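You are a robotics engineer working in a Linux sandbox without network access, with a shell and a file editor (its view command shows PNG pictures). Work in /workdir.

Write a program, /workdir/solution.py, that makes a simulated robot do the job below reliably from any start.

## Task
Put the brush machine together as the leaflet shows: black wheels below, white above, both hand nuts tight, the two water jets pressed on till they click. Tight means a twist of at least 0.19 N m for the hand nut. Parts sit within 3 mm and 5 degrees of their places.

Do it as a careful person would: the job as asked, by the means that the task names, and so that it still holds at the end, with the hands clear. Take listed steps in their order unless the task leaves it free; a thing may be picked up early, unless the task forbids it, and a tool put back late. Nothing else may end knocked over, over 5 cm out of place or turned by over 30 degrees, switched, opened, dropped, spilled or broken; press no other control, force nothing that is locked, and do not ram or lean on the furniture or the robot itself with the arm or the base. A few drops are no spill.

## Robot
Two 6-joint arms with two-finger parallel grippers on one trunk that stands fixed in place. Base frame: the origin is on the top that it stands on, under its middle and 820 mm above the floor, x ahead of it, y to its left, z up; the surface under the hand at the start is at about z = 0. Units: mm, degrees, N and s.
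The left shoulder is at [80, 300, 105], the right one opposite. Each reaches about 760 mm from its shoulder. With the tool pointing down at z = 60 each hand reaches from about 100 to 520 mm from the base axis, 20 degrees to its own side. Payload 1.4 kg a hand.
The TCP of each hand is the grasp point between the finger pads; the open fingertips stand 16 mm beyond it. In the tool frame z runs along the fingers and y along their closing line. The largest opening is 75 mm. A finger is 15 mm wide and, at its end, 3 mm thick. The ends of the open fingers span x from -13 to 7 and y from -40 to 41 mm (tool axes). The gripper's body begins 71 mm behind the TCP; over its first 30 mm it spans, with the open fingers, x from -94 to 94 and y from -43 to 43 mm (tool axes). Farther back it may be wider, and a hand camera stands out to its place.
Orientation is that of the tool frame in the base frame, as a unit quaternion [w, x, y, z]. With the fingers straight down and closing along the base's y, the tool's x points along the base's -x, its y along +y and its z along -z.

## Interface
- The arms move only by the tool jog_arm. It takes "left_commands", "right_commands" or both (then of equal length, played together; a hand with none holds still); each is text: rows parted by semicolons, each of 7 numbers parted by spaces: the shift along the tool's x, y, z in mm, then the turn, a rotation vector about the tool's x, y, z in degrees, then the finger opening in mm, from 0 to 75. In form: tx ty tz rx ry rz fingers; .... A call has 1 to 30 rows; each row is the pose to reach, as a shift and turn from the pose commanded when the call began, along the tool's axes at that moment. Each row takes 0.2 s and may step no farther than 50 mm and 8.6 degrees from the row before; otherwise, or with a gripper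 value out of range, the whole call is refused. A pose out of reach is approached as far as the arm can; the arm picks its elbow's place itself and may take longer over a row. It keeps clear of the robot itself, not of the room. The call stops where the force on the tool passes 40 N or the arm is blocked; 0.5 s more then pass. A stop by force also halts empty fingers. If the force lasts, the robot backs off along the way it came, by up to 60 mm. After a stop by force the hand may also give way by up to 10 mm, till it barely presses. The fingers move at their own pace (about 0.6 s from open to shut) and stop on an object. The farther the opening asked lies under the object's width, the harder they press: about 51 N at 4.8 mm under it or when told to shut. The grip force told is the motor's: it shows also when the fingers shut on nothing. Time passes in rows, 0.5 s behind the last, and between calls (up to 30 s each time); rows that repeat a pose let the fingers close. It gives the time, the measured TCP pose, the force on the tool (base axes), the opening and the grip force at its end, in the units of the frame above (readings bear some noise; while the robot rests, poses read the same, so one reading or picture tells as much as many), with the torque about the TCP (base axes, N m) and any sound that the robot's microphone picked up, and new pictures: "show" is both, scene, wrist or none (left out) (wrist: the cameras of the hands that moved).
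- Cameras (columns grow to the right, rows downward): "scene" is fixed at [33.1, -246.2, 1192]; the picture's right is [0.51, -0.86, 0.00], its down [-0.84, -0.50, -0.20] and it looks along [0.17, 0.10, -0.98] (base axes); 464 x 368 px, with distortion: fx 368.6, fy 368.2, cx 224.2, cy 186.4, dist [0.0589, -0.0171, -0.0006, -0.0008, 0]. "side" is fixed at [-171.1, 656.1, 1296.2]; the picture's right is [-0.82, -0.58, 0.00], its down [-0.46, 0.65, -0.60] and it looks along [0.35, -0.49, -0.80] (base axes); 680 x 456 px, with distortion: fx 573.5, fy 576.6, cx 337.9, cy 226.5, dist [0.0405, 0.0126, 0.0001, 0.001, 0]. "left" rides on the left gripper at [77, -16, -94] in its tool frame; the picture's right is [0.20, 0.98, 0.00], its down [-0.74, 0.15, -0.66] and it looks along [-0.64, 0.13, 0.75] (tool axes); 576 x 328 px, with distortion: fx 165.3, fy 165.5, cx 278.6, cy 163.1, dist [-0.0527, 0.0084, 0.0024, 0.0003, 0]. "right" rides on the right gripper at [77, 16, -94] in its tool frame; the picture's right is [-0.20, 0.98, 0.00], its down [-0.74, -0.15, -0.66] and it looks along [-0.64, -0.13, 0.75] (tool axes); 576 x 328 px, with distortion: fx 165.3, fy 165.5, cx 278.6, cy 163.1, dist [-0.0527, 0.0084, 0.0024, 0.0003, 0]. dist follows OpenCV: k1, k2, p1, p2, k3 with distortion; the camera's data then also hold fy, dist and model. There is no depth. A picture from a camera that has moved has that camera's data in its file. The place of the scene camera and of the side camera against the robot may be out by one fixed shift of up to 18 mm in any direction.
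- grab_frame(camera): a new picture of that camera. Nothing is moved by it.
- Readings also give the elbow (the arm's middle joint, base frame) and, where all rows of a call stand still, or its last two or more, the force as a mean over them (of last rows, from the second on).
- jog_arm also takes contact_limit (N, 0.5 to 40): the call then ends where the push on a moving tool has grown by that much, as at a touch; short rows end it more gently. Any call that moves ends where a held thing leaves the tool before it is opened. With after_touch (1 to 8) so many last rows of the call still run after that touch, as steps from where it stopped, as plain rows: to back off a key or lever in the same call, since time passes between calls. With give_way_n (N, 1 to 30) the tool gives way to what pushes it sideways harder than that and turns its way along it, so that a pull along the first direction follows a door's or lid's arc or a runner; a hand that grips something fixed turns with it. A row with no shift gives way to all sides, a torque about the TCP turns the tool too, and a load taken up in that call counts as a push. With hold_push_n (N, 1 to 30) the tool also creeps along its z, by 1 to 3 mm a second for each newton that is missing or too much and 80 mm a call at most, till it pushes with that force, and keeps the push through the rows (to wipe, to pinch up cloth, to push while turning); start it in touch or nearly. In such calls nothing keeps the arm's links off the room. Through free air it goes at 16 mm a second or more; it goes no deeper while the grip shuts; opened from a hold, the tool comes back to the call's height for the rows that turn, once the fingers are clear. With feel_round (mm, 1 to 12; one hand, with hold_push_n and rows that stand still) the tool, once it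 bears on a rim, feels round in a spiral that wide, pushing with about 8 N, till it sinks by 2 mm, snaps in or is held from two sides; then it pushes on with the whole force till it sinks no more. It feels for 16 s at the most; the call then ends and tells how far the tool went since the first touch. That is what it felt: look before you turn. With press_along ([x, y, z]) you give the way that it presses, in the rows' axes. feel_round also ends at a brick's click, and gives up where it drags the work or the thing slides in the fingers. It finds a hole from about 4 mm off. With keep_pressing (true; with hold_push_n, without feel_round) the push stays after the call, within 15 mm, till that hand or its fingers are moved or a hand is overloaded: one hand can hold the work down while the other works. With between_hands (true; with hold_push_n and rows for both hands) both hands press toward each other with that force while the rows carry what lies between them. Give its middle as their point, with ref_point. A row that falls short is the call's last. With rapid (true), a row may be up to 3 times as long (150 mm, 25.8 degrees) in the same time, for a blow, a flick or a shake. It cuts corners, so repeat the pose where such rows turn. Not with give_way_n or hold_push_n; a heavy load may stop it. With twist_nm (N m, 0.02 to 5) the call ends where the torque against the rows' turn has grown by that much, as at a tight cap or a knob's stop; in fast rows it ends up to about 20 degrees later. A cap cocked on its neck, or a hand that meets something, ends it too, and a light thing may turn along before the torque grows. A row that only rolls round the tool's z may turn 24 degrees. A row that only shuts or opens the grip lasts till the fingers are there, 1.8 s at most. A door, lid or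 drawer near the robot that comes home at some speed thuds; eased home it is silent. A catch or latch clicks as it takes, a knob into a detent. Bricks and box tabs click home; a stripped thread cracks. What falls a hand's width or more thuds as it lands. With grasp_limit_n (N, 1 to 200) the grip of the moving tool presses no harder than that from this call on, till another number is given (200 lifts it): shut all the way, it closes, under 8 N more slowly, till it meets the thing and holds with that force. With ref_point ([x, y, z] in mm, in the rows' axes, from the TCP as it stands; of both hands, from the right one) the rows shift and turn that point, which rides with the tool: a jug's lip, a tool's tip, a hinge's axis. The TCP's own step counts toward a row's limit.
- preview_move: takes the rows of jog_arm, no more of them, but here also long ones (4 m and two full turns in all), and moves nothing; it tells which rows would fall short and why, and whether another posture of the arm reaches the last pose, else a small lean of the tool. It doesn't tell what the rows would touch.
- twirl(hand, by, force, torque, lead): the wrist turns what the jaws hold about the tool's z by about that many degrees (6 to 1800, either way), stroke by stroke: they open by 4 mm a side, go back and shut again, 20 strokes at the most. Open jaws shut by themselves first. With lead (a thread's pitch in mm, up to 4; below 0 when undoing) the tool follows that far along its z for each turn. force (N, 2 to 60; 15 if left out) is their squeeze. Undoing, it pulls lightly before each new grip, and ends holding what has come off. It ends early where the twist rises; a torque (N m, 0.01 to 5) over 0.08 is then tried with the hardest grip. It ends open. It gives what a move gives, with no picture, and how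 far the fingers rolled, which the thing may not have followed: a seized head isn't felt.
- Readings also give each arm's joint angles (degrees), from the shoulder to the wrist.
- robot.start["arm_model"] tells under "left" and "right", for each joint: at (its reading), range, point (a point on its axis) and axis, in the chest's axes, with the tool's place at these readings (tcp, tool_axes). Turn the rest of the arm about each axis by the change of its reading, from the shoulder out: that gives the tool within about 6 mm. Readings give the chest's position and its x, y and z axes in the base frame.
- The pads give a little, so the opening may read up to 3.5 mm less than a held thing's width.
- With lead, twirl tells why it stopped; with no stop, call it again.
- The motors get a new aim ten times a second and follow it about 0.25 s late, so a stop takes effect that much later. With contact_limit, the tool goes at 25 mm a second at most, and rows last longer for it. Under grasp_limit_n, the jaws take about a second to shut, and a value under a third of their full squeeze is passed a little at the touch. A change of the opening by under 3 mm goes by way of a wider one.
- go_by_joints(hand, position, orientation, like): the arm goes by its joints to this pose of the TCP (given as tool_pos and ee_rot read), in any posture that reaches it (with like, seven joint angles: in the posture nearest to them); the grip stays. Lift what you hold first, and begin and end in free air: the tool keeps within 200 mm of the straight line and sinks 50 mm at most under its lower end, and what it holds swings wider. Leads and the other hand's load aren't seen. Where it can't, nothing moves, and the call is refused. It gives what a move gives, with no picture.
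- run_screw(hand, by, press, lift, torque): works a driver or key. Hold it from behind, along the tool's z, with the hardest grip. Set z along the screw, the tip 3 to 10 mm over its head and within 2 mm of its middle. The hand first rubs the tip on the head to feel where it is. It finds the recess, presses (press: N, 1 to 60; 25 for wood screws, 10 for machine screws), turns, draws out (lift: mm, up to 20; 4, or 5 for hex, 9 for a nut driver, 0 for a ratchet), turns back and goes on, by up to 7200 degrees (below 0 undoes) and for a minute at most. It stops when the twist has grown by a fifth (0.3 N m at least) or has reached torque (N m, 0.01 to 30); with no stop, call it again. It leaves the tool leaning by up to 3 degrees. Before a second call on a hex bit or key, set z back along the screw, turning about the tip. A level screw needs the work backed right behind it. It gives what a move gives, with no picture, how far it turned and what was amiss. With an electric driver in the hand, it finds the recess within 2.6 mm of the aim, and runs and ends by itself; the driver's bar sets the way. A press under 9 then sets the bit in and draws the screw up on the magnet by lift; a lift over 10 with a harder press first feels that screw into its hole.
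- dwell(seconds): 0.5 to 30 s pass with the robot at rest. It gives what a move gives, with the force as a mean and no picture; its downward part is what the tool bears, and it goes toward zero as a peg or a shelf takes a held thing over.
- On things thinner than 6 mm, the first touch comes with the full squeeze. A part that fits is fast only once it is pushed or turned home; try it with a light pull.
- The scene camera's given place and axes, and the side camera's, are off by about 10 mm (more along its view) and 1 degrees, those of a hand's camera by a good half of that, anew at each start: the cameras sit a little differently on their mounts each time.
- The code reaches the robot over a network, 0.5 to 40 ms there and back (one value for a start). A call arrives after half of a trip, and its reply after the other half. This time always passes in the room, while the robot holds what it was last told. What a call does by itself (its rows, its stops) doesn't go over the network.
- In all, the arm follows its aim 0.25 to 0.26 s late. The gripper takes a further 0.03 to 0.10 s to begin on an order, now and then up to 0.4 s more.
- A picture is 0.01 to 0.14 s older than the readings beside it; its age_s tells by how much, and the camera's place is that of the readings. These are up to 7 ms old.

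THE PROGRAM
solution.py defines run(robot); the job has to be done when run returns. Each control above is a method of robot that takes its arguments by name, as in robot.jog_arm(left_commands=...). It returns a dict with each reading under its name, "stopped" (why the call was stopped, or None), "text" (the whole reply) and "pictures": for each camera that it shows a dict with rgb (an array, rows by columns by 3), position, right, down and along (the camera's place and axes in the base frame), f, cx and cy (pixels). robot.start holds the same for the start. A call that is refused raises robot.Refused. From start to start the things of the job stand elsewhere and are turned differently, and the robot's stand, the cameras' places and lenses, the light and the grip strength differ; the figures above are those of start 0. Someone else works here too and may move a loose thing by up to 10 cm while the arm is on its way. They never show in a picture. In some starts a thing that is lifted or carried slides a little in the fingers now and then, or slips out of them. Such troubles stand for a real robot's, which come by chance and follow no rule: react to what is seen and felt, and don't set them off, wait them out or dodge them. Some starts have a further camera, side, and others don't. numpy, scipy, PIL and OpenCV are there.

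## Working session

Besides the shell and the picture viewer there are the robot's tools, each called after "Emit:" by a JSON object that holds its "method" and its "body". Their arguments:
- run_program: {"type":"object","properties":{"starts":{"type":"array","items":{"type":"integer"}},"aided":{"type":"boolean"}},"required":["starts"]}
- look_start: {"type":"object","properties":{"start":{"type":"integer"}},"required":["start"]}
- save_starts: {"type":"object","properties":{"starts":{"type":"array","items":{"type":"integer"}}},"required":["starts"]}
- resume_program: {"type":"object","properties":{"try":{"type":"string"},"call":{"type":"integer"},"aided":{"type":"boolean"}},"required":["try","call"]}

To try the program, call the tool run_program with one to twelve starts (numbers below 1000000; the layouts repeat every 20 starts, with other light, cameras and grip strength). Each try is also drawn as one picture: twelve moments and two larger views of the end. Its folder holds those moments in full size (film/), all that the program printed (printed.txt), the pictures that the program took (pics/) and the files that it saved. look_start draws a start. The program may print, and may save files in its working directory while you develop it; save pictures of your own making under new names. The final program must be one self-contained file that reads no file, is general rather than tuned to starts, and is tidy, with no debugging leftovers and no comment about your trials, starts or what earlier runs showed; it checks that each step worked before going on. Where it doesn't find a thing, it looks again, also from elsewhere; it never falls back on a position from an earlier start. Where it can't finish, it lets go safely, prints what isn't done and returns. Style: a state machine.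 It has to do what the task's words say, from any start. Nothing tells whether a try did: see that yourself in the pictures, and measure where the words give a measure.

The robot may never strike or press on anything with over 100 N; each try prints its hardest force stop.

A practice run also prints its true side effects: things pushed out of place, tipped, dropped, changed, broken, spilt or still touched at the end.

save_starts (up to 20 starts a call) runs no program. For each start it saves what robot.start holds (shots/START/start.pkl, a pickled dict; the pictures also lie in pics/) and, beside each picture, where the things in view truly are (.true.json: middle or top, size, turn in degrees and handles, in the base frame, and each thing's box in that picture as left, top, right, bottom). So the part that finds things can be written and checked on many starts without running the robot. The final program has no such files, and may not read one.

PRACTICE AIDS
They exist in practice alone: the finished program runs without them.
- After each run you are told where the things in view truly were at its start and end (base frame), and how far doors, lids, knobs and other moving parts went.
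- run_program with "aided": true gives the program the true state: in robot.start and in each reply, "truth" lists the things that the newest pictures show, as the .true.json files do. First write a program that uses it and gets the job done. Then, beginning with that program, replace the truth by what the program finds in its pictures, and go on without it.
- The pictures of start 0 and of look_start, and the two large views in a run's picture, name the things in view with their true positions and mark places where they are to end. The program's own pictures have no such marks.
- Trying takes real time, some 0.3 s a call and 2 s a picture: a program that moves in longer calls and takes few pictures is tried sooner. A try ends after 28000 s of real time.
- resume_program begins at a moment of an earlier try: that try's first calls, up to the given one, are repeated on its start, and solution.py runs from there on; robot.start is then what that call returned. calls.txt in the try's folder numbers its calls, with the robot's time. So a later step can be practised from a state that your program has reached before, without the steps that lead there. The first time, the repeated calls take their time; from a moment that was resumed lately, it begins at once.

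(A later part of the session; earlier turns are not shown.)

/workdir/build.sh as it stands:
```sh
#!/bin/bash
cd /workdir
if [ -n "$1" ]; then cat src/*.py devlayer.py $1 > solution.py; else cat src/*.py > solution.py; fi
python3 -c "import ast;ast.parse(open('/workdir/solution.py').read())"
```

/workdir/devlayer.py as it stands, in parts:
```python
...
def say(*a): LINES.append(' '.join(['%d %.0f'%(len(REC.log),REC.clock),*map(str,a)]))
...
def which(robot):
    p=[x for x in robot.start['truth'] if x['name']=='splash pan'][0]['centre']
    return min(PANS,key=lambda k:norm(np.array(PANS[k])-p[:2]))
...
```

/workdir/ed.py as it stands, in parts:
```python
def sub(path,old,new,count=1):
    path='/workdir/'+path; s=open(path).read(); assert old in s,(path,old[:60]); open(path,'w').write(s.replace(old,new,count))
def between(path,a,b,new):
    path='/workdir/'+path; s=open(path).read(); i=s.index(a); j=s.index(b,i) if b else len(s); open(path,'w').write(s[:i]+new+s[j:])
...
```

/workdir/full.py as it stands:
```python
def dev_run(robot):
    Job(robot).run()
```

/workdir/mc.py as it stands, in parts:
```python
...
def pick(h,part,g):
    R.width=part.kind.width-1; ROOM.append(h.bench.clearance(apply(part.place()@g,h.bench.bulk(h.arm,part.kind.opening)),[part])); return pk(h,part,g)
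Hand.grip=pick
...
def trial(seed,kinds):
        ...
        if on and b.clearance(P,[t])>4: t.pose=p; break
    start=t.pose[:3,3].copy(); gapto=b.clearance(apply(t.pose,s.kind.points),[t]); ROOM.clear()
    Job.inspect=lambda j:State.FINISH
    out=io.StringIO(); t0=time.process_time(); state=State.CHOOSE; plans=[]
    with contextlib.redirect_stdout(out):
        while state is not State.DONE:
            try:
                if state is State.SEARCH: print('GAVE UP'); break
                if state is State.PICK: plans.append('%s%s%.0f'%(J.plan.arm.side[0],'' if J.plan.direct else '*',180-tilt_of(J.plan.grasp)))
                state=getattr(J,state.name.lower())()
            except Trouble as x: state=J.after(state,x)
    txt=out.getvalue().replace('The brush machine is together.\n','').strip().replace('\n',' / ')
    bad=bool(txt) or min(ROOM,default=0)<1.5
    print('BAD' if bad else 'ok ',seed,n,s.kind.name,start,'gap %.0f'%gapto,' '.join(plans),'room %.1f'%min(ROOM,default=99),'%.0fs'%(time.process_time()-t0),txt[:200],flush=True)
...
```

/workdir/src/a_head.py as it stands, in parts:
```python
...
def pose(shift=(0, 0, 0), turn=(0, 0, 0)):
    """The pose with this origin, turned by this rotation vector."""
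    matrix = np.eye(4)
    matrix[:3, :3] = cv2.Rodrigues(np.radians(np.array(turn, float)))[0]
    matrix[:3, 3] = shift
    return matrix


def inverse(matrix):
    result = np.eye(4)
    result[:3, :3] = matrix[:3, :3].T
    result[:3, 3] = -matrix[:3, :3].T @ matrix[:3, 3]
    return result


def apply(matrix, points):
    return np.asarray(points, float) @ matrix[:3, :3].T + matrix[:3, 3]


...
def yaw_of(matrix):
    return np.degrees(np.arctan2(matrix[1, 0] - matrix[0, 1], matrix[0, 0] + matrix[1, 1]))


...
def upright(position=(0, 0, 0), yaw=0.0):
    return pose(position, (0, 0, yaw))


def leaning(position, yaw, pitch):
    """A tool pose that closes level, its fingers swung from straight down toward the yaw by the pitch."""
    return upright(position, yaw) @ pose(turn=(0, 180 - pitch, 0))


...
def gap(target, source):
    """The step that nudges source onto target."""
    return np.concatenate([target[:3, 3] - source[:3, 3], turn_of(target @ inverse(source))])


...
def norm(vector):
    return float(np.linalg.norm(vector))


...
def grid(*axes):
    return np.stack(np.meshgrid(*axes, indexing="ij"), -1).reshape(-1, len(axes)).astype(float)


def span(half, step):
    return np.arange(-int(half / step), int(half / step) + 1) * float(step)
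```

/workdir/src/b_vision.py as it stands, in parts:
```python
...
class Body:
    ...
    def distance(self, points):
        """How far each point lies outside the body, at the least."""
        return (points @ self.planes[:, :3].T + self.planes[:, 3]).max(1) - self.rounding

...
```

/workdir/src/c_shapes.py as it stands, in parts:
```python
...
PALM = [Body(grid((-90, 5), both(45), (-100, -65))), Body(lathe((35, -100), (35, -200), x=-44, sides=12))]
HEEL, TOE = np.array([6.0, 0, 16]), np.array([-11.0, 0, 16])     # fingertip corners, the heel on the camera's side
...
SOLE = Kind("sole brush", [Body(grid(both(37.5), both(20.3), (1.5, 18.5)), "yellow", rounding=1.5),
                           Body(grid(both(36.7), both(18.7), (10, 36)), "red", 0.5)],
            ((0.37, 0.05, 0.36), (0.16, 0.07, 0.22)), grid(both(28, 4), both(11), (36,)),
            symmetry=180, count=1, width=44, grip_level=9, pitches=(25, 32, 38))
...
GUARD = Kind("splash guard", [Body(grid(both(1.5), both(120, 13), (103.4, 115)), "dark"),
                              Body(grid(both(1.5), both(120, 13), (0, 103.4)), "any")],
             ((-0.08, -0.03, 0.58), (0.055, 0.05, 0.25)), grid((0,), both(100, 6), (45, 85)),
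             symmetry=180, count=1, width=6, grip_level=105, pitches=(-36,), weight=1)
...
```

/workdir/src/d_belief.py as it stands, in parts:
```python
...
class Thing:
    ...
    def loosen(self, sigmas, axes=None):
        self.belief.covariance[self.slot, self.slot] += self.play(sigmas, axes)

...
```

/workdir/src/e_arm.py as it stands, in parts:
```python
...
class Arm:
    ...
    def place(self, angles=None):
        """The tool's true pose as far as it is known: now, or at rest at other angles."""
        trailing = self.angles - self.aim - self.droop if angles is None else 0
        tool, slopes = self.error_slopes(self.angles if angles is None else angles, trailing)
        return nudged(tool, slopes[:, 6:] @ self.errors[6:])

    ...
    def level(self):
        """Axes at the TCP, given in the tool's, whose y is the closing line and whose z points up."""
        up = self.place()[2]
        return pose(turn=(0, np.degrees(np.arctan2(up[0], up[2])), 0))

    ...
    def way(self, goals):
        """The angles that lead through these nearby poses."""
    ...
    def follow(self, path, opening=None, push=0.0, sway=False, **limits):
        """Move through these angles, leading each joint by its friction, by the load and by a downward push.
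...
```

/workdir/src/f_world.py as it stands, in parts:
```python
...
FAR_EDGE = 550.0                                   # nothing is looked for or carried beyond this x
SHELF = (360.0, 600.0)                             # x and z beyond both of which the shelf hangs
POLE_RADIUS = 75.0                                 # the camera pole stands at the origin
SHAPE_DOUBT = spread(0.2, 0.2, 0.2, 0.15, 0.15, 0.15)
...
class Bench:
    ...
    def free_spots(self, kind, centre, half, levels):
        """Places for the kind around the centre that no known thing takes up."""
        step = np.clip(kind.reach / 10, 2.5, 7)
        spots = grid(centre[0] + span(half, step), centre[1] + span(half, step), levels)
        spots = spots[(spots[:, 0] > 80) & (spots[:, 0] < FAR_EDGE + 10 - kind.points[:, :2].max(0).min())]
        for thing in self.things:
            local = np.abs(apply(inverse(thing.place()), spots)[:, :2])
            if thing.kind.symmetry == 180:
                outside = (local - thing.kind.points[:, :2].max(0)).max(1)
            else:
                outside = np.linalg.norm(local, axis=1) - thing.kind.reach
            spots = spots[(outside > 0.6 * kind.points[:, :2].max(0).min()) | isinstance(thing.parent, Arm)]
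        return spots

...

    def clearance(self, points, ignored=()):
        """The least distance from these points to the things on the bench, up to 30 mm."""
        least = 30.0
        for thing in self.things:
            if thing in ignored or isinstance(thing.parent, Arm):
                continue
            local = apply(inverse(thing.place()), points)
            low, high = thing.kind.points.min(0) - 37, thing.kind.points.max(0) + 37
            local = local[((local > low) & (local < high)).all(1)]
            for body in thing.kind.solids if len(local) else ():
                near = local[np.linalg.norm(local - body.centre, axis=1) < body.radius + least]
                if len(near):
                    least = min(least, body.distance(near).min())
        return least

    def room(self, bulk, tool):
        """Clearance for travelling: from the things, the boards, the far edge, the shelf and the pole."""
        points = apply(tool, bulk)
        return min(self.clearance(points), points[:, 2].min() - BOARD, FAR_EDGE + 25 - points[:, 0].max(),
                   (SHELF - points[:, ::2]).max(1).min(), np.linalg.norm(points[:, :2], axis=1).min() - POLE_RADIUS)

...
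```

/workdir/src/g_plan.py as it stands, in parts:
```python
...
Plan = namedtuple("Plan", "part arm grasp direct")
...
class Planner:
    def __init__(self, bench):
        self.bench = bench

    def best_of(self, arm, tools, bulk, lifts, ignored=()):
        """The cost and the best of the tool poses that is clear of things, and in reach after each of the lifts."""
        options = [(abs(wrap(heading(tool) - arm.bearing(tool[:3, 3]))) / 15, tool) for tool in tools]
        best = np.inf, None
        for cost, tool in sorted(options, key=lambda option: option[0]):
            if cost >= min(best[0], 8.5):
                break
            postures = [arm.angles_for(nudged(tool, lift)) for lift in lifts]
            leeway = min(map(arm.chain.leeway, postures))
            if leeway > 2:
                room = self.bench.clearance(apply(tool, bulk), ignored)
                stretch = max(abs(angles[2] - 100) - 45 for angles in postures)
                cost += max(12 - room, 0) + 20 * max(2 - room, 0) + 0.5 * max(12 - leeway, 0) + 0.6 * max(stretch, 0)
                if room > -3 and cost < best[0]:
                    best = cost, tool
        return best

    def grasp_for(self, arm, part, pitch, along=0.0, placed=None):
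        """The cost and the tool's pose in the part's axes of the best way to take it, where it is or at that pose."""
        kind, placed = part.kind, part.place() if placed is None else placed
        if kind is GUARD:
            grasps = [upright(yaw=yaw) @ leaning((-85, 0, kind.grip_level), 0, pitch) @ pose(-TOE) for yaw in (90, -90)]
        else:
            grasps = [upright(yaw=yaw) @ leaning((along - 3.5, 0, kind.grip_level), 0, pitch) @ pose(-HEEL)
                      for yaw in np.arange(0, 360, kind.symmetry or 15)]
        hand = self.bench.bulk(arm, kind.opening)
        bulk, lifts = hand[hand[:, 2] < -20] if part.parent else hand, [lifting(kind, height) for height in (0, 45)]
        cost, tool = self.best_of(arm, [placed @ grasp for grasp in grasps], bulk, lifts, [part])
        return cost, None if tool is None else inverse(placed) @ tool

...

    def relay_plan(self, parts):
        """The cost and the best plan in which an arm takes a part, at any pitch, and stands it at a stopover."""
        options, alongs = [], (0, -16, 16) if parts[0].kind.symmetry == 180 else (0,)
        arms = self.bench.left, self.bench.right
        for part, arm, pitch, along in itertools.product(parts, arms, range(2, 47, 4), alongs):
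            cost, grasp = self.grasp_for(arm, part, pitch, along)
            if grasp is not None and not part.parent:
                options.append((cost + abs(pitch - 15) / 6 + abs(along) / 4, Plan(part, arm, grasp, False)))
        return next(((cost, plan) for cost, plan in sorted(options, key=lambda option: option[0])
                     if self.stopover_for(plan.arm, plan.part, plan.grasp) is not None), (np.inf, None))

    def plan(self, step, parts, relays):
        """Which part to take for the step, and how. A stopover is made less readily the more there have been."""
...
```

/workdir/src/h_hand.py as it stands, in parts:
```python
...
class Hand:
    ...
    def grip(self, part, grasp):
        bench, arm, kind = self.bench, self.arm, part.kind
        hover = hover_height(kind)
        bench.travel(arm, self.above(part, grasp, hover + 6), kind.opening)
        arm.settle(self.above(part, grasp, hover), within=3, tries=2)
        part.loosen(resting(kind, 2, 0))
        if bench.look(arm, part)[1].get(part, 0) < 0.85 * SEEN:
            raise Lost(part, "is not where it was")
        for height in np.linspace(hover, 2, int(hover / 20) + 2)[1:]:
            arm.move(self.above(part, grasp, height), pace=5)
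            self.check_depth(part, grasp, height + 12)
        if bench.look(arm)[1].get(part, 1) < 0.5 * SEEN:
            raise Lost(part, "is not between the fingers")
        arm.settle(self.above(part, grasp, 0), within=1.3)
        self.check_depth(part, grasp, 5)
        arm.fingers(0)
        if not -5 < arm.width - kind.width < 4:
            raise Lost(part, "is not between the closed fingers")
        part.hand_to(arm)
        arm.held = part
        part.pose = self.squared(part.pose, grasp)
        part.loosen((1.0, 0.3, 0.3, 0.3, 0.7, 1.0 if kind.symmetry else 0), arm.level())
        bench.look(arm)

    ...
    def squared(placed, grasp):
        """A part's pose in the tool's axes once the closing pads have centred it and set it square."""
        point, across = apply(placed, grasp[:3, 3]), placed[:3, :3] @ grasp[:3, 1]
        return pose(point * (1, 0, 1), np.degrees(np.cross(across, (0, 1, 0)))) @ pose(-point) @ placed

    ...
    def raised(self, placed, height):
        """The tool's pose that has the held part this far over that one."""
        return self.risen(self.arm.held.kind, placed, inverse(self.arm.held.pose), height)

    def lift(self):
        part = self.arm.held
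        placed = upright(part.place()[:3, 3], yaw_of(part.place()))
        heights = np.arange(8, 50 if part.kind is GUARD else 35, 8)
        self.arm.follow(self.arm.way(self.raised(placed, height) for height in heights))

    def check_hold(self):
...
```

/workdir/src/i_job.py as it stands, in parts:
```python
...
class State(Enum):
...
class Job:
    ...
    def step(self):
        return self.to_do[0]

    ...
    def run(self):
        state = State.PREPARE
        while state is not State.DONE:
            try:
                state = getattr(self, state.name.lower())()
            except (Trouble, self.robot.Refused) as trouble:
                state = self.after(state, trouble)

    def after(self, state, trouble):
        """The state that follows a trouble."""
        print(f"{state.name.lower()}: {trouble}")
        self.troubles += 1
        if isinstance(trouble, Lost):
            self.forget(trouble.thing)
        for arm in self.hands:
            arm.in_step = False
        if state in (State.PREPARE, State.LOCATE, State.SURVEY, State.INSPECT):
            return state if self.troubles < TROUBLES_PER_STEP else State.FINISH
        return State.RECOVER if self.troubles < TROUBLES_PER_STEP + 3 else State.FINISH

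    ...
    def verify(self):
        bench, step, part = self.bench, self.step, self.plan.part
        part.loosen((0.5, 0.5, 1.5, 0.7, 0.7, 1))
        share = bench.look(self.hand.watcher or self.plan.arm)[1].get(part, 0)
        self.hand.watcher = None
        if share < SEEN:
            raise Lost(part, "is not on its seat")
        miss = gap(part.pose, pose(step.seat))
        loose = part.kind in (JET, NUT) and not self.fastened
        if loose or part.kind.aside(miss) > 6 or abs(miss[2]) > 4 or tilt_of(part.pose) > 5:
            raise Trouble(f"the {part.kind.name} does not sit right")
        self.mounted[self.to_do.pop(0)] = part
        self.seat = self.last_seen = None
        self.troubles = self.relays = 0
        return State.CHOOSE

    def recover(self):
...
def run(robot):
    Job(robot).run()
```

```bash
cd /workdir; cat ed.py; cat > e9.py <<'E'
from ed import *
sub(W,'''POLE_RADIUS = 75.0 ''','''TUB = (255.0, 483.0, 150.0)                        # the wash tub stands beyond this x and y, and under this z
POLE_RADIUS = 75.0 ''')
sub(W,'''        """Places for the kind around the centre that no known thing takes up."""
''','''        """Places for the kind around the centre that no known thing takes up.

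        The guard is sought only on the side of the arm that fits it, since the tub's wall looks much like it.
        """
''')
sub(W,'''        spots = spots[(spots[:, 0] > 80) & (spots[:, 0] < FAR_EDGE + 10 - kind.points[:, :2].max(0).min())]
''','''        limits = FAR_EDGE + 10 - kind.points[:, :2].max(0).min(), 0 if kind is GUARD else TUB[1] + 10
        spots = spots[(spots[:, 0] > 80) & (spots[:, :2] < limits).all(1)]
''')
sub(W,'''    def clearance(self, points, ignored=()):
        """The least distance from these points to the things on the bench, up to 30 mm."""
        least = 30.0
        for thing in self.things:
            if thing in ignored or isinstance(thing.parent, Arm):
                continue
''','''    def standing(self, ignored):
        return [thing for thing in self.things if thing not in ignored and not isinstance(thing.parent, Arm)]

    def clearance(self, points, ignored=()):
        """The least distance from these points to the tub and the things on the bench, up to 30 mm."""
        least = min(30.0, ((TUB - points) * (1, 1, -1)).max(1).min())
        for thing in self.standing(ignored):
''')
sub(W,'''    def room(self, bulk, tool):
''','''    def hand_clearance(self, bulk, tool, ignored=()):
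        """The clearance of a hand at this pose, also from a thing thin enough to pass between the palm's points."""
        back = inverse(tool)
        points = np.vstack([apply(back @ thing.place(), thing.kind.points) for thing in self.standing(ignored)])
        return min(self.clearance(apply(tool, bulk), ignored), *(body.distance(points).min() for body in PALM))

    def room(self, bulk, tool):
''')
sub(P,'''        self.bench = bench

''','''        self.bench = bench
        self.failed = []        # tool poses at which a grasp came to nothing

''')
sub(P,'''                room = self.bench.clearance(apply(tool, bulk), ignored)
''','''                room = self.bench.hand_clearance(bulk, tool, ignored)
''')
sub(P,'''                if room > -3 and cost''','''                cost += 15 * sum(norm(gap(tool, other)) < 12 for other in self.failed)
                if room > -3 and cost''')
sub(P,'''pitch, along=0.0, placed=None):''','''pitch, along=0.0, roll=0.0, placed=None):''')
sub(P,'''            grasps = [upright(yaw=yaw) @ leaning((along - 3.5, 0, kind.grip_level), 0, pitch) @ pose(-HEEL)
                      for yaw in np.arange(0, 360, kind.symmetry or 15)]
''','''            tips = pose(turn=(roll, 0, 0)) @ leaning((along - 3.5, 0, kind.grip_level + abs(roll) / 5), 0, pitch)
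            grasps = [upright(yaw=yaw) @ tips @ pose(-HEEL) for yaw in np.arange(0, 360, kind.symmetry or 15)]
''')
between(P,'''    def relay_plan(self, parts):''','''        return next(((cost, plan) for''','''    def relay_plan(self, parts):
        """The cost and the best plan in which an arm takes a part, in any way, and stands it at a stopover."""
        options, kind, arms = [], parts[0].kind, (self.bench.left, self.bench.right)
        ways = grid(range(2, 47, 4), span(16 * (kind.symmetry == 180), 16), span(16 * (kind is SOLE), 8))
        for part, arm, (pitch, along, roll) in itertools.product(parts, arms, ways):
            cost, grasp = self.grasp_for(arm, part, pitch, along, roll)
            if grasp is not None and not part.parent:
                cost += abs(pitch - 15) / 6 + abs(along) / 4 + abs(roll) / 3
                options.append((cost, Plan(part, arm, grasp, False)))
''')
sub(H,'''        part.loosen((1.0, 0.3, 0.3, 0.3, 0.7, 1.0 if kind.symmetry else 0), arm.level())
''','''        levered = abs(grasp[2, 1]) * kind.width / 2      # a hand that leans sideways tips the part up on one edge
        part.loosen((1.0, 0.3, 0.3 + levered, 0.3, 0.7, 1.0 if kind.symmetry else 0), arm.level())
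''')
sub(H,'''        point, across = apply(placed, grasp[:3, 3]), placed[:3, :3] @ grasp[:3, 1]
''','''        across = grasp[:3, 1] * (1, 1, 0) / norm(grasp[:2, 1])
        point, across = apply(placed, grasp[:3, 3] - across * (across @ grasp[:3, 3])), placed[:3, :3] @ across
''')
sub(H,'''        part = self.arm.held
        placed = upright(part.place()[:3, 3], yaw_of(part.place()))
        heights = np.arange(8, 50 if part.kind is GUARD else 35, 8)
        self.arm.follow(self.arm.way(self.raised(placed, height) for height in heights))
''','''        placed, top = self.arm.held.place(), 35
        if self.arm.held.kind is GUARD:
            placed, top = upright(placed[:3, 3], yaw_of(placed)), 50
        self.arm.follow(self.arm.way(self.raised(placed, height) for height in np.arange(8, top, 8)))
''')
sub(J,'''        if isinstance(trouble, Lost):
''','''        if state is State.PICK:
            self.planner.failed.append(self.plan.part.place() @ self.plan.grasp)
        if isinstance(trouble, Lost):
''')
sub(J,'''        self.troubles = self.relays = 0
''','''        self.troubles = self.relays = 0
        self.planner.failed.clear()
''')
E
python3 e9.py; sed -n '/def relay_plan/,/def plan/p' src/g_plan.py
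sed -i 's/ROOM.append(h.bench.clearance(apply(part.place()@g,h.bench.bulk(h.arm,part.kind.opening)),\[part\]))/ROOM.append(h.bench.hand_clearance(h.bench.bulk(h.arm,part.kind.opening),part.place()@g,[part]))/; s/plans.append(.%s%s%.0f.%(J.plan.arm.side\[0\],.. if J.plan.direct else .\*.,180-tilt_of(J.plan.grasp)))/plans.append("%s%s%.0f\/%.0f"%(J.plan.arm.side[0],"" if J.plan.direct else "*",180-tilt_of(J.plan.grasp),np.degrees(np.arcsin(J.plan.grasp[2,1]))))/' mc.py; grep -n "hand_clearance\|arcsin" mc.py | cut -c1-100
export OMP_NUM_THREADS=1; (timeout 500 python3 mc.py 0 25 sole > tmp/mc_a.txt 2>&1 &) ; timeout 500 python3 mc.py 100 25 sole > tmp/mc_b.txt 2>&1; sleep 20; cat tmp/mc_a.txt tmp/mc_b.txt
```

```text
def sub(path,old,new,count=1):
    path='/workdir/'+path; s=open(path).read(); assert old in s,(path,old[:60]); open(path,'w').write(s.replace(old,new,count))
def between(path,a,b,new):
    path='/workdir/'+path; s=open(path).read(); i=s.index(a); j=s.index(b,i) if b else len(s); open(path,'w').write(s[:i]+new+s[j:])
V,C,B,A,W,P,H,J='src/b_vision.py','src/c_shapes.py','src/d_belief.py','src/e_arm.py','src/f_world.py','src/g_plan.py','src/h_hand.py','src/i_job.py'
    def relay_plan(self, parts):
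        """The cost and the best plan in which an arm takes a part, in any way, and stands it at a stopover."""
        options, kind, arms = [], parts[0].kind, (self.bench.left, self.bench.right)
        ways = grid(range(2, 47, 4), span(16 * (kind.symmetry == 180), 16), span(16 * (kind is SOLE), 8))
        for part, arm, (pitch, along, roll) in itertools.product(parts, arms, ways):
            cost, grasp = self.grasp_for(arm, part, pitch, along, roll)
            if grasp is not None and not part.parent:
                cost += abs(pitch - 15) / 6 + abs(along) / 4 + abs(roll) / 3
                options.append((cost, Plan(part, arm, grasp, False)))
        return next(((cost, plan) for cost, plan in sorted(options, key=lambda option: option[0])
                     if self.stopover_for(plan.arm, plan.part, plan.grasp) is not None), (np.inf, None))

    def plan(self, step, parts, relays):
14:    R.width=part.kind.width-1; ROOM.append(h.bench.hand_clearance(h.bench.bulk(h.arm,part.kind.op
47:                if state is State.PICK: plans.append("%s%s%.0f/%.0f"%(J.plan.arm.side[0],"" if J.
ok  0 17 sole brush [ 394. -336.   12.] gap 6 r*21/16 r25/0 room 2.8 10s 
ok  1 9 sole brush [ 462. -373.   12.] gap 12 r32/0 room 9.9 2s 
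ok  2 17 sole brush [ 470. -344.   12.] gap 7 r*37/16 r25/0 room 10.2 12s 
ok  3 15 sole brush [ 488. -320.   12.] gap 6 r*41/16 r25/0 room 2.4 15s 
ok  4 14 sole brush [ 466. -343.   12.] gap 11 r*30/16 r25/0 room 7.6 10s 
ok  5 13 sole brush [ 456. -352.   12.] gap 20 r*34/16 r25/0 room 11.3 11s 
ok  6 9 sole brush [ 467. -348.   12.] gap 10 r*41/16 r25/0 room 13.1 11s 
ok  7 19 sole brush [ 469. -364.   12.] gap 8 r25/0 room 3.8 2s 
BAD 8 13 sole brush [ 398. -334.   12.] gap 6 r*24/16 r25/0 room 1.1 10s 
ok  9 8 sole brush [ 452. -377.   12.] gap 13 r25/0 room 7.3 2s 
BAD 10 14 sole brush [ 467. -357.   12.] gap 10 r38/0 room 1.4 10s 
ok  11 2 sole brush [ 490. -291.   12.] gap 10 r*10/0 r25/0 room 2.0 19s 
ok  12 12 sole brush [ 465. -375.   12.] gap 12 r32/0 room 9.9 2s 
ok  13 18 sole brush [ 456. -363.   12.] gap 22 r25/0 room 2.2 2s 
ok  14 2 sole brush [ 464. -353.   12.] gap 13 r*37/16 r25/0 room 12.1 11s 
ok  15 18 sole brush [ 453. -373.   12.] gap 15 r25/0 room 10.7 2s 
BAD 16 10 sole brush [ 401. -383.   12.] gap 7 r38/0 room 1.4 9s 
ok  17 14 sole brush [ 450. -378.   12.] gap 13 r25/0 room 5.0 2s 
ok  18 18 sole brush [ 446. -340.   12.] gap 6 r*21/16 r25/0 room 2.9 14s 
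ok  19 11 sole brush [ 468. -383.   12.] gap 8 r32/0 room 9.4 2s 
ok  20 18 sole brush [ 395. -343.   12.] gap 5 r*21/16 r25/0 room 6.9 10s 
ok  21 5 sole brush [ 498. -298.   12.] gap 17 r*13/-8 r25/0 room 4.0 28s 
ok  22 14 sole brush [ 398. -382.   12.] gap 5 r25/0 room 3.6 1s 
ok  23 0 sole brush [ 472. -371.   12.] gap 5 r32/0 room 13.6 2s 
ok  100 14 sole brush [ 474. -367.   12.] gap 4 r32/0 room 8.6 2s 
ok  101 5 sole brush [ 469. -345.   12.] gap 8 r*41/16 r25/0 room 10.1 11s 
ok  102 8 sole brush [ 461. -380.   12.] gap 9 r25/0 room 8.0 2s 
ok  103 10 sole brush [ 390. -338.   12.] gap 4 r*21/16 r25/0 room 4.3 10s 
ok  104 13 sole brush [ 453. -372.   12.] gap 19 r25/0 room 10.9 2s 
ok  105 5 sole brush [ 461. -363.   12.] gap 18 r25/0 room 4.2 2s 
ok  106 10 sole brush [ 461. -351.   12.] gap 17 r*34/16 r25/0 room 13.0 11s 
ok  107 1 sole brush [ 466. -364.   12.] gap 11 r32/0 room 8.1 2s 
ok  108 0 sole brush [ 496. -292.   12.] gap 14 r*13/-8 r25/0 room 4.3 27s 
ok  109 10 sole brush [ 462. -371.   12.] gap 16 r32/0 room 9.9 2s 
ok  110 11 sole brush [ 459. -344.   12.] gap 17 r*34/16 r25/0 room 11.7 12s 
ok  111 9 sole brush [ 470. -370.   12.] gap 7 r32/0 room 8.2 2s 
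BAD 112 3 sole brush [ 501. -311.   12.] gap 14 r*16/-8 r25/0 room -0.1 17s 
ok  113 5 sole brush [ 440. -332.   12.] gap 4 r*17/-16 r25/0 room 2.0 10s 
ok  114 2 sole brush [ 440. -335.   12.] gap 8 r*21/16 r25/0 room 2.1 13s 
ok  115 12 sole brush [ 462. -361.   12.] gap 16 r25/0 room 3.0 2s 
ok  116 4 sole brush [ 453. -373.   12.] gap 18 r25/0 room 11.1 2s 
BAD 117 2 sole brush [ 391. -334.   12.] gap 6 r*27/16 r25/0 room 1.4 10s 
ok  118 8 sole brush [ 470. -380.   12.] gap 7 r32/0 room 9.9 2s 
ok  119 8 sole brush [ 406. -387.   12.] gap 5 r*24/-16 r25/0 room 2.2 10s 
ok  120 5 sole brush [ 469. -344.   12.] gap 9 r*37/16 r25/0 room 10.3 11s 
ok  121 4 sole brush [ 469. -338.   12.] gap 9 r*34/16 r25/0 room 5.6 12s 
ok  122 17 sole brush [ 452. -382.   12.] gap 8 r25/0 room 2.8 2s 
ok  123 0 sole brush [ 467. -346.   12.] gap 11 r*34/16 r25/0 room 8.6 10s 
ok  124 17 sole brush [ 452. -374.   12.] gap 17 r25/0 room 9.5 2s 
```

```bash
cd /workdir; ./build.sh full.py; export OMP_NUM_THREADS=1; (timeout 500 python3 fake.py 11 -7 > tmp/f_a.txt 2>&1; grep "plan \|stroke_for" tmp/trace.txt | cut -c1-150 >> tmp/f_a.txt) & sleep 15; timeout 500 python3 fake.py 8 5 > tmp/f_b.txt 2>&1; grep "plan \|stroke_for" tmp/trace.txt | cut -c1-150 >> tmp/f_b.txt; wait; cat tmp/f_a.txt tmp/f_b.txt
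```

```text
130 234 The water jet has clicked on.
153 274 The water jet has clicked on.
575 1013 The hand nut is tight: the wrist reads 2.50 N m.
749 1316 The hand nut is tight: the wrist reads 2.50 N m.
792 1399 The brush machine is together.
37 63   plan splpan left direct False at [470. 325.  12.] head 0 pitch 14 q [-3. 31. 86. 56. 89. -3.]
55 98   plan splpan right direct True at [225.  56.   0.] head 90 pitch 38 q [ 59.  11. 123.  19.  71. -25.]
89 164   plan solbru right direct True at [ 424. -361.   12.] head 0 pitch 25 q [-10.  12. 112.  38.  86.  -9.]
113 204   plan watjet right direct True at [273. 200.  12.] head 60 pitch 34 q [67. 41. 72. 39. 93.  7.]
134 238   plan watjet left direct True at [273. 255.  12.] head -60 pitch 34 q [ -2. -20. 144.  46.  60. -57.]
157 278   plan blawhe left direct True at [356. 390.  12.] head 15 pitch 44 q [-17. -17. 145.  16.  89.  -2.]
188 331   plan blawhe left direct False at [357. 270.  12.] head 0 pitch 14 q [  6.   6. 114.  53.  91.   5.]
205 361   plan blawhe right direct True at [304.4  56.3   0. ] head 55 pitch 38 q [ 55.  14. 113.  21.  89.   1.]
236 417   plan sparin left direct True at [272. 390.  12.] head -30 pitch 44 q [-45. -16. 145.  44.  49. -69.]
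264 466   plan sparin left direct False at [273. 320.  12.] head 45 pitch 14 q [ -6. -10. 135.  51.  99.  38.]
281 499   plan sparin right direct True at [224.4  56.1   0. ] head 65 pitch 32 q [ 65.  12. 119.  23.  89.   0.]
309 551   plan whiwhe right direct True at [ 429. -449.   12.] head -15 pitch 38 q [-23.   7. 120.  22.  85.  -7.]
335 594   plan whiwhe right direct True at [ 429. -554.   12.] head -30 pitch 38 q [-35.  17. 107.  25.  87.  -4.]
361 639   plan cladis right direct True at [ 331. -456.   12.] head -15 pitch 32 q [-33.  -4. 134.  26.  81. -15.]
384 677   plan cladis right direct True at [ 331. -376.   12.] head 0 pitch 32 q [-19. -11. 140.  28.  80. -16.]
407 716   plan hannut right direct True at [ 267. -556.   12.] head -30 pitch 40 q [-57.  -6. 138.  18.  74. -22.]
417 736   stroke_for [ 25. -80.]
578 1016   plan hannut right direct True at [ 267. -476.   12.] head -90 pitch 40 q [-25.  -8. 138.  38. 126.  59.]
590 1040   stroke_for [ 65. -40.]
752 1319   plan splgua right direct True at [ 519. -466.   12.] head 90 pitch 36 q [ -14.   47.   51.   79.  125. -107.]
130 241 The water jet has clicked on.
153 285 The water jet has clicked on.
551 1000 The hand nut is tight: the wrist reads 2.50 N m.
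688 1271 The hand nut is tight: the wrist reads 2.50 N m.
731 1352 The brush machine is together.
36 62   plan splpan left direct False at [480. 327.  12.] head 0 pitch 14 q [-4. 33. 83. 45. 89. -4.]
54 98   plan splpan right direct True at [224.7  56.5   0. ] head 90 pitch 32 q [ 61.  14. 116.  16.  74. -25.]
90 170   plan solbru right direct True at [ 424. -361.   12.] head 0 pitch 25 q [-10.  12. 113.  26.  86.  -9.]
113 211   plan watjet right direct True at [283. 203.  12.] head 60 pitch 34 q [66. 43. 69. 29. 93.  6.]
134 245   plan watjet left direct True at [283. 258.  12.] head 30 pitch 34 q [ 22. -21. 145.  29. 116.  47.]
157 289   plan blawhe left direct True at [368. 393.  12.] head 15 pitch 44 q [-17. -14. 143.   3.  89.  -2.]
188 342   plan blawhe left direct False at [367. 273.  12.] head 0 pitch 14 q [  5.   8. 112.  41.  91.   5.]
205 372   plan blawhe right direct True at [304.4  56.3   0. ] head 55 pitch 38 q [ 55.  14. 113.   9.  89.   1.]
236 426   plan sparin left direct True at [284. 393.  12.] head 75 pitch 44 q [ -2. -13. 143.  30. 132.  67.]
264 477   plan sparin left direct False at [283. 323.  12.] head 0 pitch 14 q [ -6.  -8. 134.  36.  89.  -6.]
281 509   plan sparin right direct True at [224.4  56.3   0. ] head 60 pitch 32 q [ 66.  13. 119.  12.  92.   5.]
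309 562   plan whiwhe right direct True at [ 429. -449.   12.] head -15 pitch 32 q [-23.  11. 112.  20.  86.  -7.]
335 607   plan whiwhe right direct True at [ 429. -554.   12.] head -30 pitch 32 q [-35.  22.  99.  23.  88.  -4.]
361 651   plan cladis right direct True at [ 331. -456.   12.] head -15 pitch 32 q [-33.  -4. 134.  14.  81. -15.]
384 690   plan cladis right direct True at [ 331. -376.   12.] head 0 pitch 32 q [-19. -11. 140.  16.  80. -16.]
407 728   plan hannut right direct True at [ 267. -556.   12.] head -30 pitch 40 q [-57.  -6. 138.   6.  74. -22.]
417 747   stroke_for [ 25. -90.]
554 1003   plan hannut right direct True at [ 267. -476.   12.] head -30 pitch 36 q [-43. -18. 146.  12.  83. -11.]
566 1026   stroke_for [  10. -110.]
691 1274   plan splgua right direct True at [ 519. -466.   12.] head 90 pitch 36 q [ -14.   47.   51.   67.  125. -107.]
```

```bash
cd /workdir; cat > exp5.py <<'E'
def dev_run(robot):
    n=which(robot); J=Job(robot)
    if n not in (11,13,15):
        J.to_do=J.to_do[:2]; old=Planner.plan
        def plan(p,step,parts,relays):
            if step.kind is SOLE and not relays:
                arm=p.bench.right; roll,pitch={0:(16,34),3:(16,14)}[n]
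                cost,g=p.grasp_for(arm,parts[0],pitch,0,roll); say('forced',cost); return Plan(parts[0],arm,g,False)
            return old(p,step,parts,relays)
        Planner.plan=plan; Job.inspect=lambda j:State.FINISH
    J.run()
E
./build.sh exp5.py
```

```text
(no output)
```

Emit:
{"method": "run_program", "body": {"starts": [13,11,15,0,3], "aided": true}}

```text
start 13: the program ran to its end; ended at 1966 s after 917 calls; force stops 0; side effects: none; picture: runs/014_start13/film.png
truly, at the start (base frame, mm): brush machine base middle [354.0, -166.0, 113.0], turned -90.0 degrees; splash pan middle [428.0, 326.0, 21.0], turned -93.0 degrees; sole brush middle [424.0, -361.0, 30.0], turned -90.0 degrees; splash guard middle [519.0, -466.0, 70.0], turned -90.0 degrees; black brush wheel middle [319.0, 396.0, 29.0], turned -93.0 degrees; spacer ring middle [235.0, 401.0, 19.0], turned -93.0 degrees; white brush wheel middle [429.0, -449.0, 29.0], turned -90.0 degrees; clamp disc middle [331.0, -376.0, 17.0], turned -90.0 degrees; black brush wheel middle [313.0, 277.0, 29.0], turned -93.0 degrees; spacer ring middle [231.0, 331.0, 19.0], turned -93.0 degrees; white brush wheel middle [429.0, -554.0, 29.0], turned -90.0 degrees; clamp disc middle [331.0, -456.0, 17.0], turned -90.0 degrees; hand nut middle [267.0, -476.0, 23.0], turned -90.0 degrees; water jet middle [228.0, 266.0, 27.0], turned -93.0 degrees; hand nut middle [267.0, -556.0, 23.0], turned -90.0 degrees; water jet middle [225.0, 211.0, 27.0], turned -93.0 degrees
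truly, at the end (base frame, mm): brush machine base middle [354.0, -166.0, 113.0], turned -90.0 degrees; splash pan middle [355.0, -167.0, 91.0], turned 90.0 degrees; sole brush middle [355.0, -167.0, 103.0], turned -90.0 degrees; splash guard middle [428.0, -165.0, 140.0], turned 90.0 degrees; black brush wheel middle [355.0, -91.0, 119.0], turned 167.0 degrees; spacer ring middle [354.0, -92.0, 143.0], turned 126.0 degrees; white brush wheel middle [354.0, -242.0, 167.0], turned -53.0 degrees; clamp disc middle [354.0, -241.0, 188.0], turned -80.0 degrees; black brush wheel middle [354.0, -241.0, 119.0], turned -154.0 degrees; spacer ring middle [354.0, -241.0, 143.0], turned 94.0 degrees; white brush wheel middle [354.0, -91.0, 167.0], turned -21.0 degrees; clamp disc middle [354.0, -91.0, 188.0], turned -40.0 degrees; hand nut middle [354.0, -241.0, 205.0], turned -20.0 degrees; water jet middle [278.0, -198.0, 105.0], turned -83.0 degrees; hand nut middle [354.0, -91.0, 205.0], turned 5.0 degrees; water jet middle [278.0, -134.0, 105.0], turned -134.0 degrees
121 256 pick: the sole brush is not where it was
199 427 The water jet has clicked on.
232 499 lower: the water jet has missed its guide
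248 524 The water jet has clicked on.
681 1472 The hand nut is tight: the wrist reads 0.67 N m.
868 1855 The hand nut is tight: the wrist reads 1.06 N m.
917 1966 The brush machine is together.

start 11: the program ran to its end; ended at 1826 s after 826 calls; force stops 0; side effects: none; picture: runs/014_start11/film.png
truly, at the start (base frame, mm): brush machine base middle [354.0, -166.0, 113.0], turned -90.0 degrees; splash pan middle [470.0, 325.0, 21.0], turned -90.0 degrees; sole brush middle [424.0, -361.0, 30.0], turned -90.0 degrees; splash guard middle [519.0, -466.0, 70.0], turned -90.0 degrees; black brush wheel middle [356.0, 390.0, 29.0], turned -90.0 degrees; spacer ring middle [272.0, 390.0, 19.0], turned -90.0 degrees; white brush wheel middle [429.0, -449.0, 29.0], turned -90.0 degrees; clamp disc middle [331.0, -376.0, 17.0], turned -90.0 degrees; black brush wheel middle [357.0, 270.0, 29.0], turned -90.0 degrees; spacer ring middle [273.0, 320.0, 19.0], turned -90.0 degrees; white brush wheel middle [429.0, -554.0, 29.0], turned -90.0 degrees; clamp disc middle [331.0, -456.0, 17.0], turned -90.0 degrees; hand nut middle [267.0, -476.0, 23.0], turned -90.0 degrees; water jet middle [273.0, 255.0, 27.0], turned -90.0 degrees; hand nut middle [267.0, -556.0, 23.0], turned -90.0 degrees; water jet middle [273.0, 200.0, 27.0], turned -90.0 degrees
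truly, at the end (base frame, mm): brush machine base middle [354.0, -167.0, 113.0], turned -90.0 degrees; splash pan middle [354.0, -167.0, 91.0], turned 90.0 degrees; sole brush middle [354.0, -167.0, 103.0], turned -90.0 degrees; splash guard middle [428.0, -166.0, 140.0], turned 90.0 degrees; black brush wheel middle [354.0, -92.0, 119.0], turned -161.0 degrees; spacer ring middle [355.0, -92.0, 143.0], turned 143.0 degrees; white brush wheel middle [355.0, -242.0, 167.0], turned -52.0 degrees; clamp disc middle [354.0, -242.0, 188.0], turned -81.0 degrees; black brush wheel middle [355.0, -242.0, 119.0], turned 178.0 degrees; spacer ring middle [354.0, -241.0, 143.0], turned 179.0 degrees; white brush wheel middle [355.0, -92.0, 167.0], turned -21.0 degrees; clamp disc middle [355.0, -91.0, 188.0], turned -39.0 degrees; hand nut middle [354.0, -242.0, 205.0], turned -14.0 degrees; water jet middle [278.0, -198.0, 105.0], turned 170.0 degrees; hand nut middle [354.0, -92.0, 205.0], turned 10.0 degrees; water jet middle [278.0, -134.0, 105.0], turned -112.0 degrees
170 353 The water jet has clicked on.
202 424 The water jet has clicked on.
633 1378 The hand nut is tight: the wrist reads 1.11 N m.
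772 1705 The hand nut is tight: the wrist reads 0.96 N m.
826 1826 The brush machine is together.

start 15: the program ran to its end; ended at 1952 s after 940 calls; force stops 0; side effects: none; picture: runs/014_start15/film.png
truly, at the start (base frame, mm): brush machine base middle [354.0, -166.0, 113.0], turned -90.0 degrees; splash pan middle [456.0, 330.0, 21.0], turned -92.0 degrees; sole brush middle [424.0, -361.0, 30.0], turned -90.0 degrees; splash guard middle [519.0, -466.0, 70.0], turned -90.0 degrees; black brush wheel middle [346.0, 399.0, 29.0], turned -92.0 degrees; spacer ring middle [262.0, 402.0, 19.0], turned -92.0 degrees; white brush wheel middle [429.0, -449.0, 29.0], turned -90.0 degrees; clamp disc middle [331.0, -376.0, 17.0], turned -90.0 degrees; black brush wheel middle [341.0, 279.0, 29.0], turned -92.0 degrees; spacer ring middle [259.0, 332.0, 19.0], turned -92.0 degrees; white brush wheel middle [429.0, -554.0, 29.0], turned -90.0 degrees; clamp disc middle [331.0, -456.0, 17.0], turned -90.0 degrees; hand nut middle [267.0, -476.0, 23.0], turned -90.0 degrees; water jet middle [257.0, 267.0, 27.0], turned -92.0 degrees; hand nut middle [267.0, -556.0, 23.0], turned -90.0 degrees; water jet middle [254.0, 212.0, 27.0], turned -92.0 degrees
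truly, at the end (base frame, mm): brush machine base middle [354.0, -166.0, 113.0], turned -90.0 degrees; splash pan middle [355.0, -166.0, 91.0], turned 90.0 degrees; sole brush middle [355.0, -166.0, 103.0], turned -90.0 degrees; splash guard middle [428.0, -166.0, 140.0], turned 90.0 degrees; black brush wheel middle [354.0, -92.0, 119.0], turned -173.0 degrees; spacer ring middle [354.0, -91.0, 143.0], turned -115.0 degrees; white brush wheel middle [354.0, -91.0, 167.0], turned -40.0 degrees; clamp disc middle [354.0, -241.0, 188.0], turned -81.0 degrees; black brush wheel middle [354.0, -241.0, 119.0], turned 157.0 degrees; spacer ring middle [354.0, -241.0, 143.0], turned -173.0 degrees; white brush wheel middle [354.0, -241.0, 167.0], turned -51.0 degrees; clamp disc middle [354.0, -91.0, 188.0], turned -40.0 degrees; hand nut middle [354.0, -241.0, 205.0], turned -20.0 degrees; water jet middle [278.0, -198.0, 105.0], turned 157.0 degrees; hand nut middle [354.0, -91.0, 205.0], turned 5.0 degrees; water jet middle [278.0, -134.0, 105.0], turned -133.0 degrees
159 319 The water jet has clicked on.
196 401 The water jet has clicked on.
631 1342 The hand nut is tight: the wrist reads 0.76 N m.
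803 1704 The hand nut is tight: the wrist reads 1.00 N m.
864 1831 lower: the splash guard has missed its guide
889 1864 lower: the splash guard has missed its guide
940 1952 The brush machine is together.

start 0: the program ran to its end; ended at 529 s after 221 calls; force stops 0; side effects: none; picture: runs/014_start0/film.png
truly, at the start (base frame, mm): brush machine base middle [354.0, -166.0, 113.0], turned -90.0 degrees; splash pan middle [478.0, 343.0, 21.0], turned -89.0 degrees; sole brush middle [424.0, -361.0, 30.0], turned -90.0 degrees; splash guard middle [519.0, -466.0, 70.0], turned -90.0 degrees; black brush wheel middle [363.0, 406.0, 29.0], turned -89.0 degrees; spacer ring middle [280.0, 405.0, 19.0], turned -89.0 degrees; white brush wheel middle [429.0, -449.0, 29.0], turned -90.0 degrees; clamp disc middle [331.0, -376.0, 17.0], turned -90.0 degrees; black brush wheel middle [366.0, 286.0, 29.0], turned -89.0 degrees; spacer ring middle [281.0, 335.0, 19.0], turned -89.0 degrees; white brush wheel middle [429.0, -554.0, 29.0], turned -90.0 degrees; clamp disc middle [331.0, -456.0, 17.0], turned -90.0 degrees; hand nut middle [267.0, -476.0, 23.0], turned -90.0 degrees; water jet middle [282.0, 270.0, 27.0], turned -89.0 degrees; hand nut middle [267.0, -556.0, 23.0], turned -90.0 degrees; water jet middle [283.0, 215.0, 27.0], turned -89.0 degrees
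truly, at the end (base frame, mm): brush machine base middle [354.0, -166.0, 113.0], turned -90.0 degrees; splash pan middle [478.0, 343.0, 21.0], turned -89.0 degrees; sole brush middle [424.0, -361.0, 30.0], turned -90.0 degrees; splash guard middle [519.0, -466.0, 70.0], turned -90.0 degrees; black brush wheel middle [363.0, 406.0, 29.0], turned -89.0 degrees; spacer ring middle [280.0, 405.0, 19.0], turned -89.0 degrees; white brush wheel middle [429.0, -449.0, 29.0], turned -90.0 degrees; clamp disc middle [331.0, -376.0, 17.0], turned -90.0 degrees; black brush wheel middle [366.0, 286.0, 29.0], turned -89.0 degrees; spacer ring middle [281.0, 335.0, 19.0], turned -89.0 degrees; white brush wheel middle [429.0, -554.0, 29.0], turned -90.0 degrees; clamp disc middle [331.0, -456.0, 17.0], turned -90.0 degrees; hand nut middle [267.0, -476.0, 23.0], turned -90.0 degrees; water jet middle [282.0, 270.0, 27.0], turned -89.0 degrees; hand nut middle [267.0, -556.0, 23.0], turned -90.0 degrees; water jet middle [283.0, 215.0, 27.0], turned -89.0 degrees
134 304 search: the splash pan is nowhere to be seen
219 525 search: the splash pan is nowhere to be seen
221 529 Not done: splash pan, sole brush

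start 3: the program ran to its end; ended at 356 s after 171 calls; force stops 0; side effects: none; picture: runs/014_start3/film.png
truly, at the start (base frame, mm): brush machine base middle [354.0, -166.0, 113.0], turned -90.0 degrees; splash pan middle [430.0, 329.0, 21.0], turned -86.0 degrees; sole brush middle [424.0, -361.0, 30.0], turned -90.0 degrees; splash guard middle [519.0, -466.0, 70.0], turned -90.0 degrees; black brush wheel middle [313.0, 386.0, 29.0], turned -86.0 degrees; spacer ring middle [229.0, 380.0, 19.0], turned -86.0 degrees; white brush wheel middle [429.0, -449.0, 29.0], turned -90.0 degrees; clamp disc middle [331.0, -376.0, 17.0], turned -90.0 degrees; black brush wheel middle [321.0, 266.0, 29.0], turned -86.0 degrees; spacer ring middle [234.0, 310.0, 19.0], turned -86.0 degrees; white brush wheel middle [429.0, -554.0, 29.0], turned -90.0 degrees; clamp disc middle [331.0, -456.0, 17.0], turned -90.0 degrees; hand nut middle [267.0, -476.0, 23.0], turned -90.0 degrees; water jet middle [238.0, 245.0, 27.0], turned -86.0 degrees; hand nut middle [267.0, -556.0, 23.0], turned -90.0 degrees; water jet middle [242.0, 191.0, 27.0], turned -86.0 degrees
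truly, at the end (base frame, mm): brush machine base middle [354.0, -167.0, 113.0], turned -90.0 degrees; splash pan middle [354.0, -167.0, 91.0], turned 90.0 degrees; sole brush middle [355.0, -167.0, 103.0], turned -90.0 degrees; splash guard middle [519.0, -467.0, 70.0], turned -90.0 degrees; black brush wheel middle [313.0, 386.0, 29.0], turned -86.0 degrees; spacer ring middle [229.0, 380.0, 19.0], turned -86.0 degrees; white brush wheel middle [429.0, -450.0, 29.0], turned -90.0 degrees; clamp disc middle [331.0, -377.0, 17.0], turned -90.0 degrees; black brush wheel middle [321.0, 266.0, 29.0], turned -86.0 degrees; spacer ring middle [234.0, 310.0, 19.0], turned -86.0 degrees; white brush wheel middle [429.0, -555.0, 29.0], turned -90.0 degrees; clamp disc middle [331.0, -457.0, 17.0], turned -90.0 degrees; hand nut middle [267.0, -477.0, 23.0], turned -90.0 degrees; water jet middle [238.0, 245.0, 27.0], turned -86.0 degrees; hand nut middle [267.0, -557.0, 23.0], turned -90.0 degrees; water jet middle [242.0, 191.0, 27.0], turned -86.0 degrees
171 356 The brush machine is together.
```

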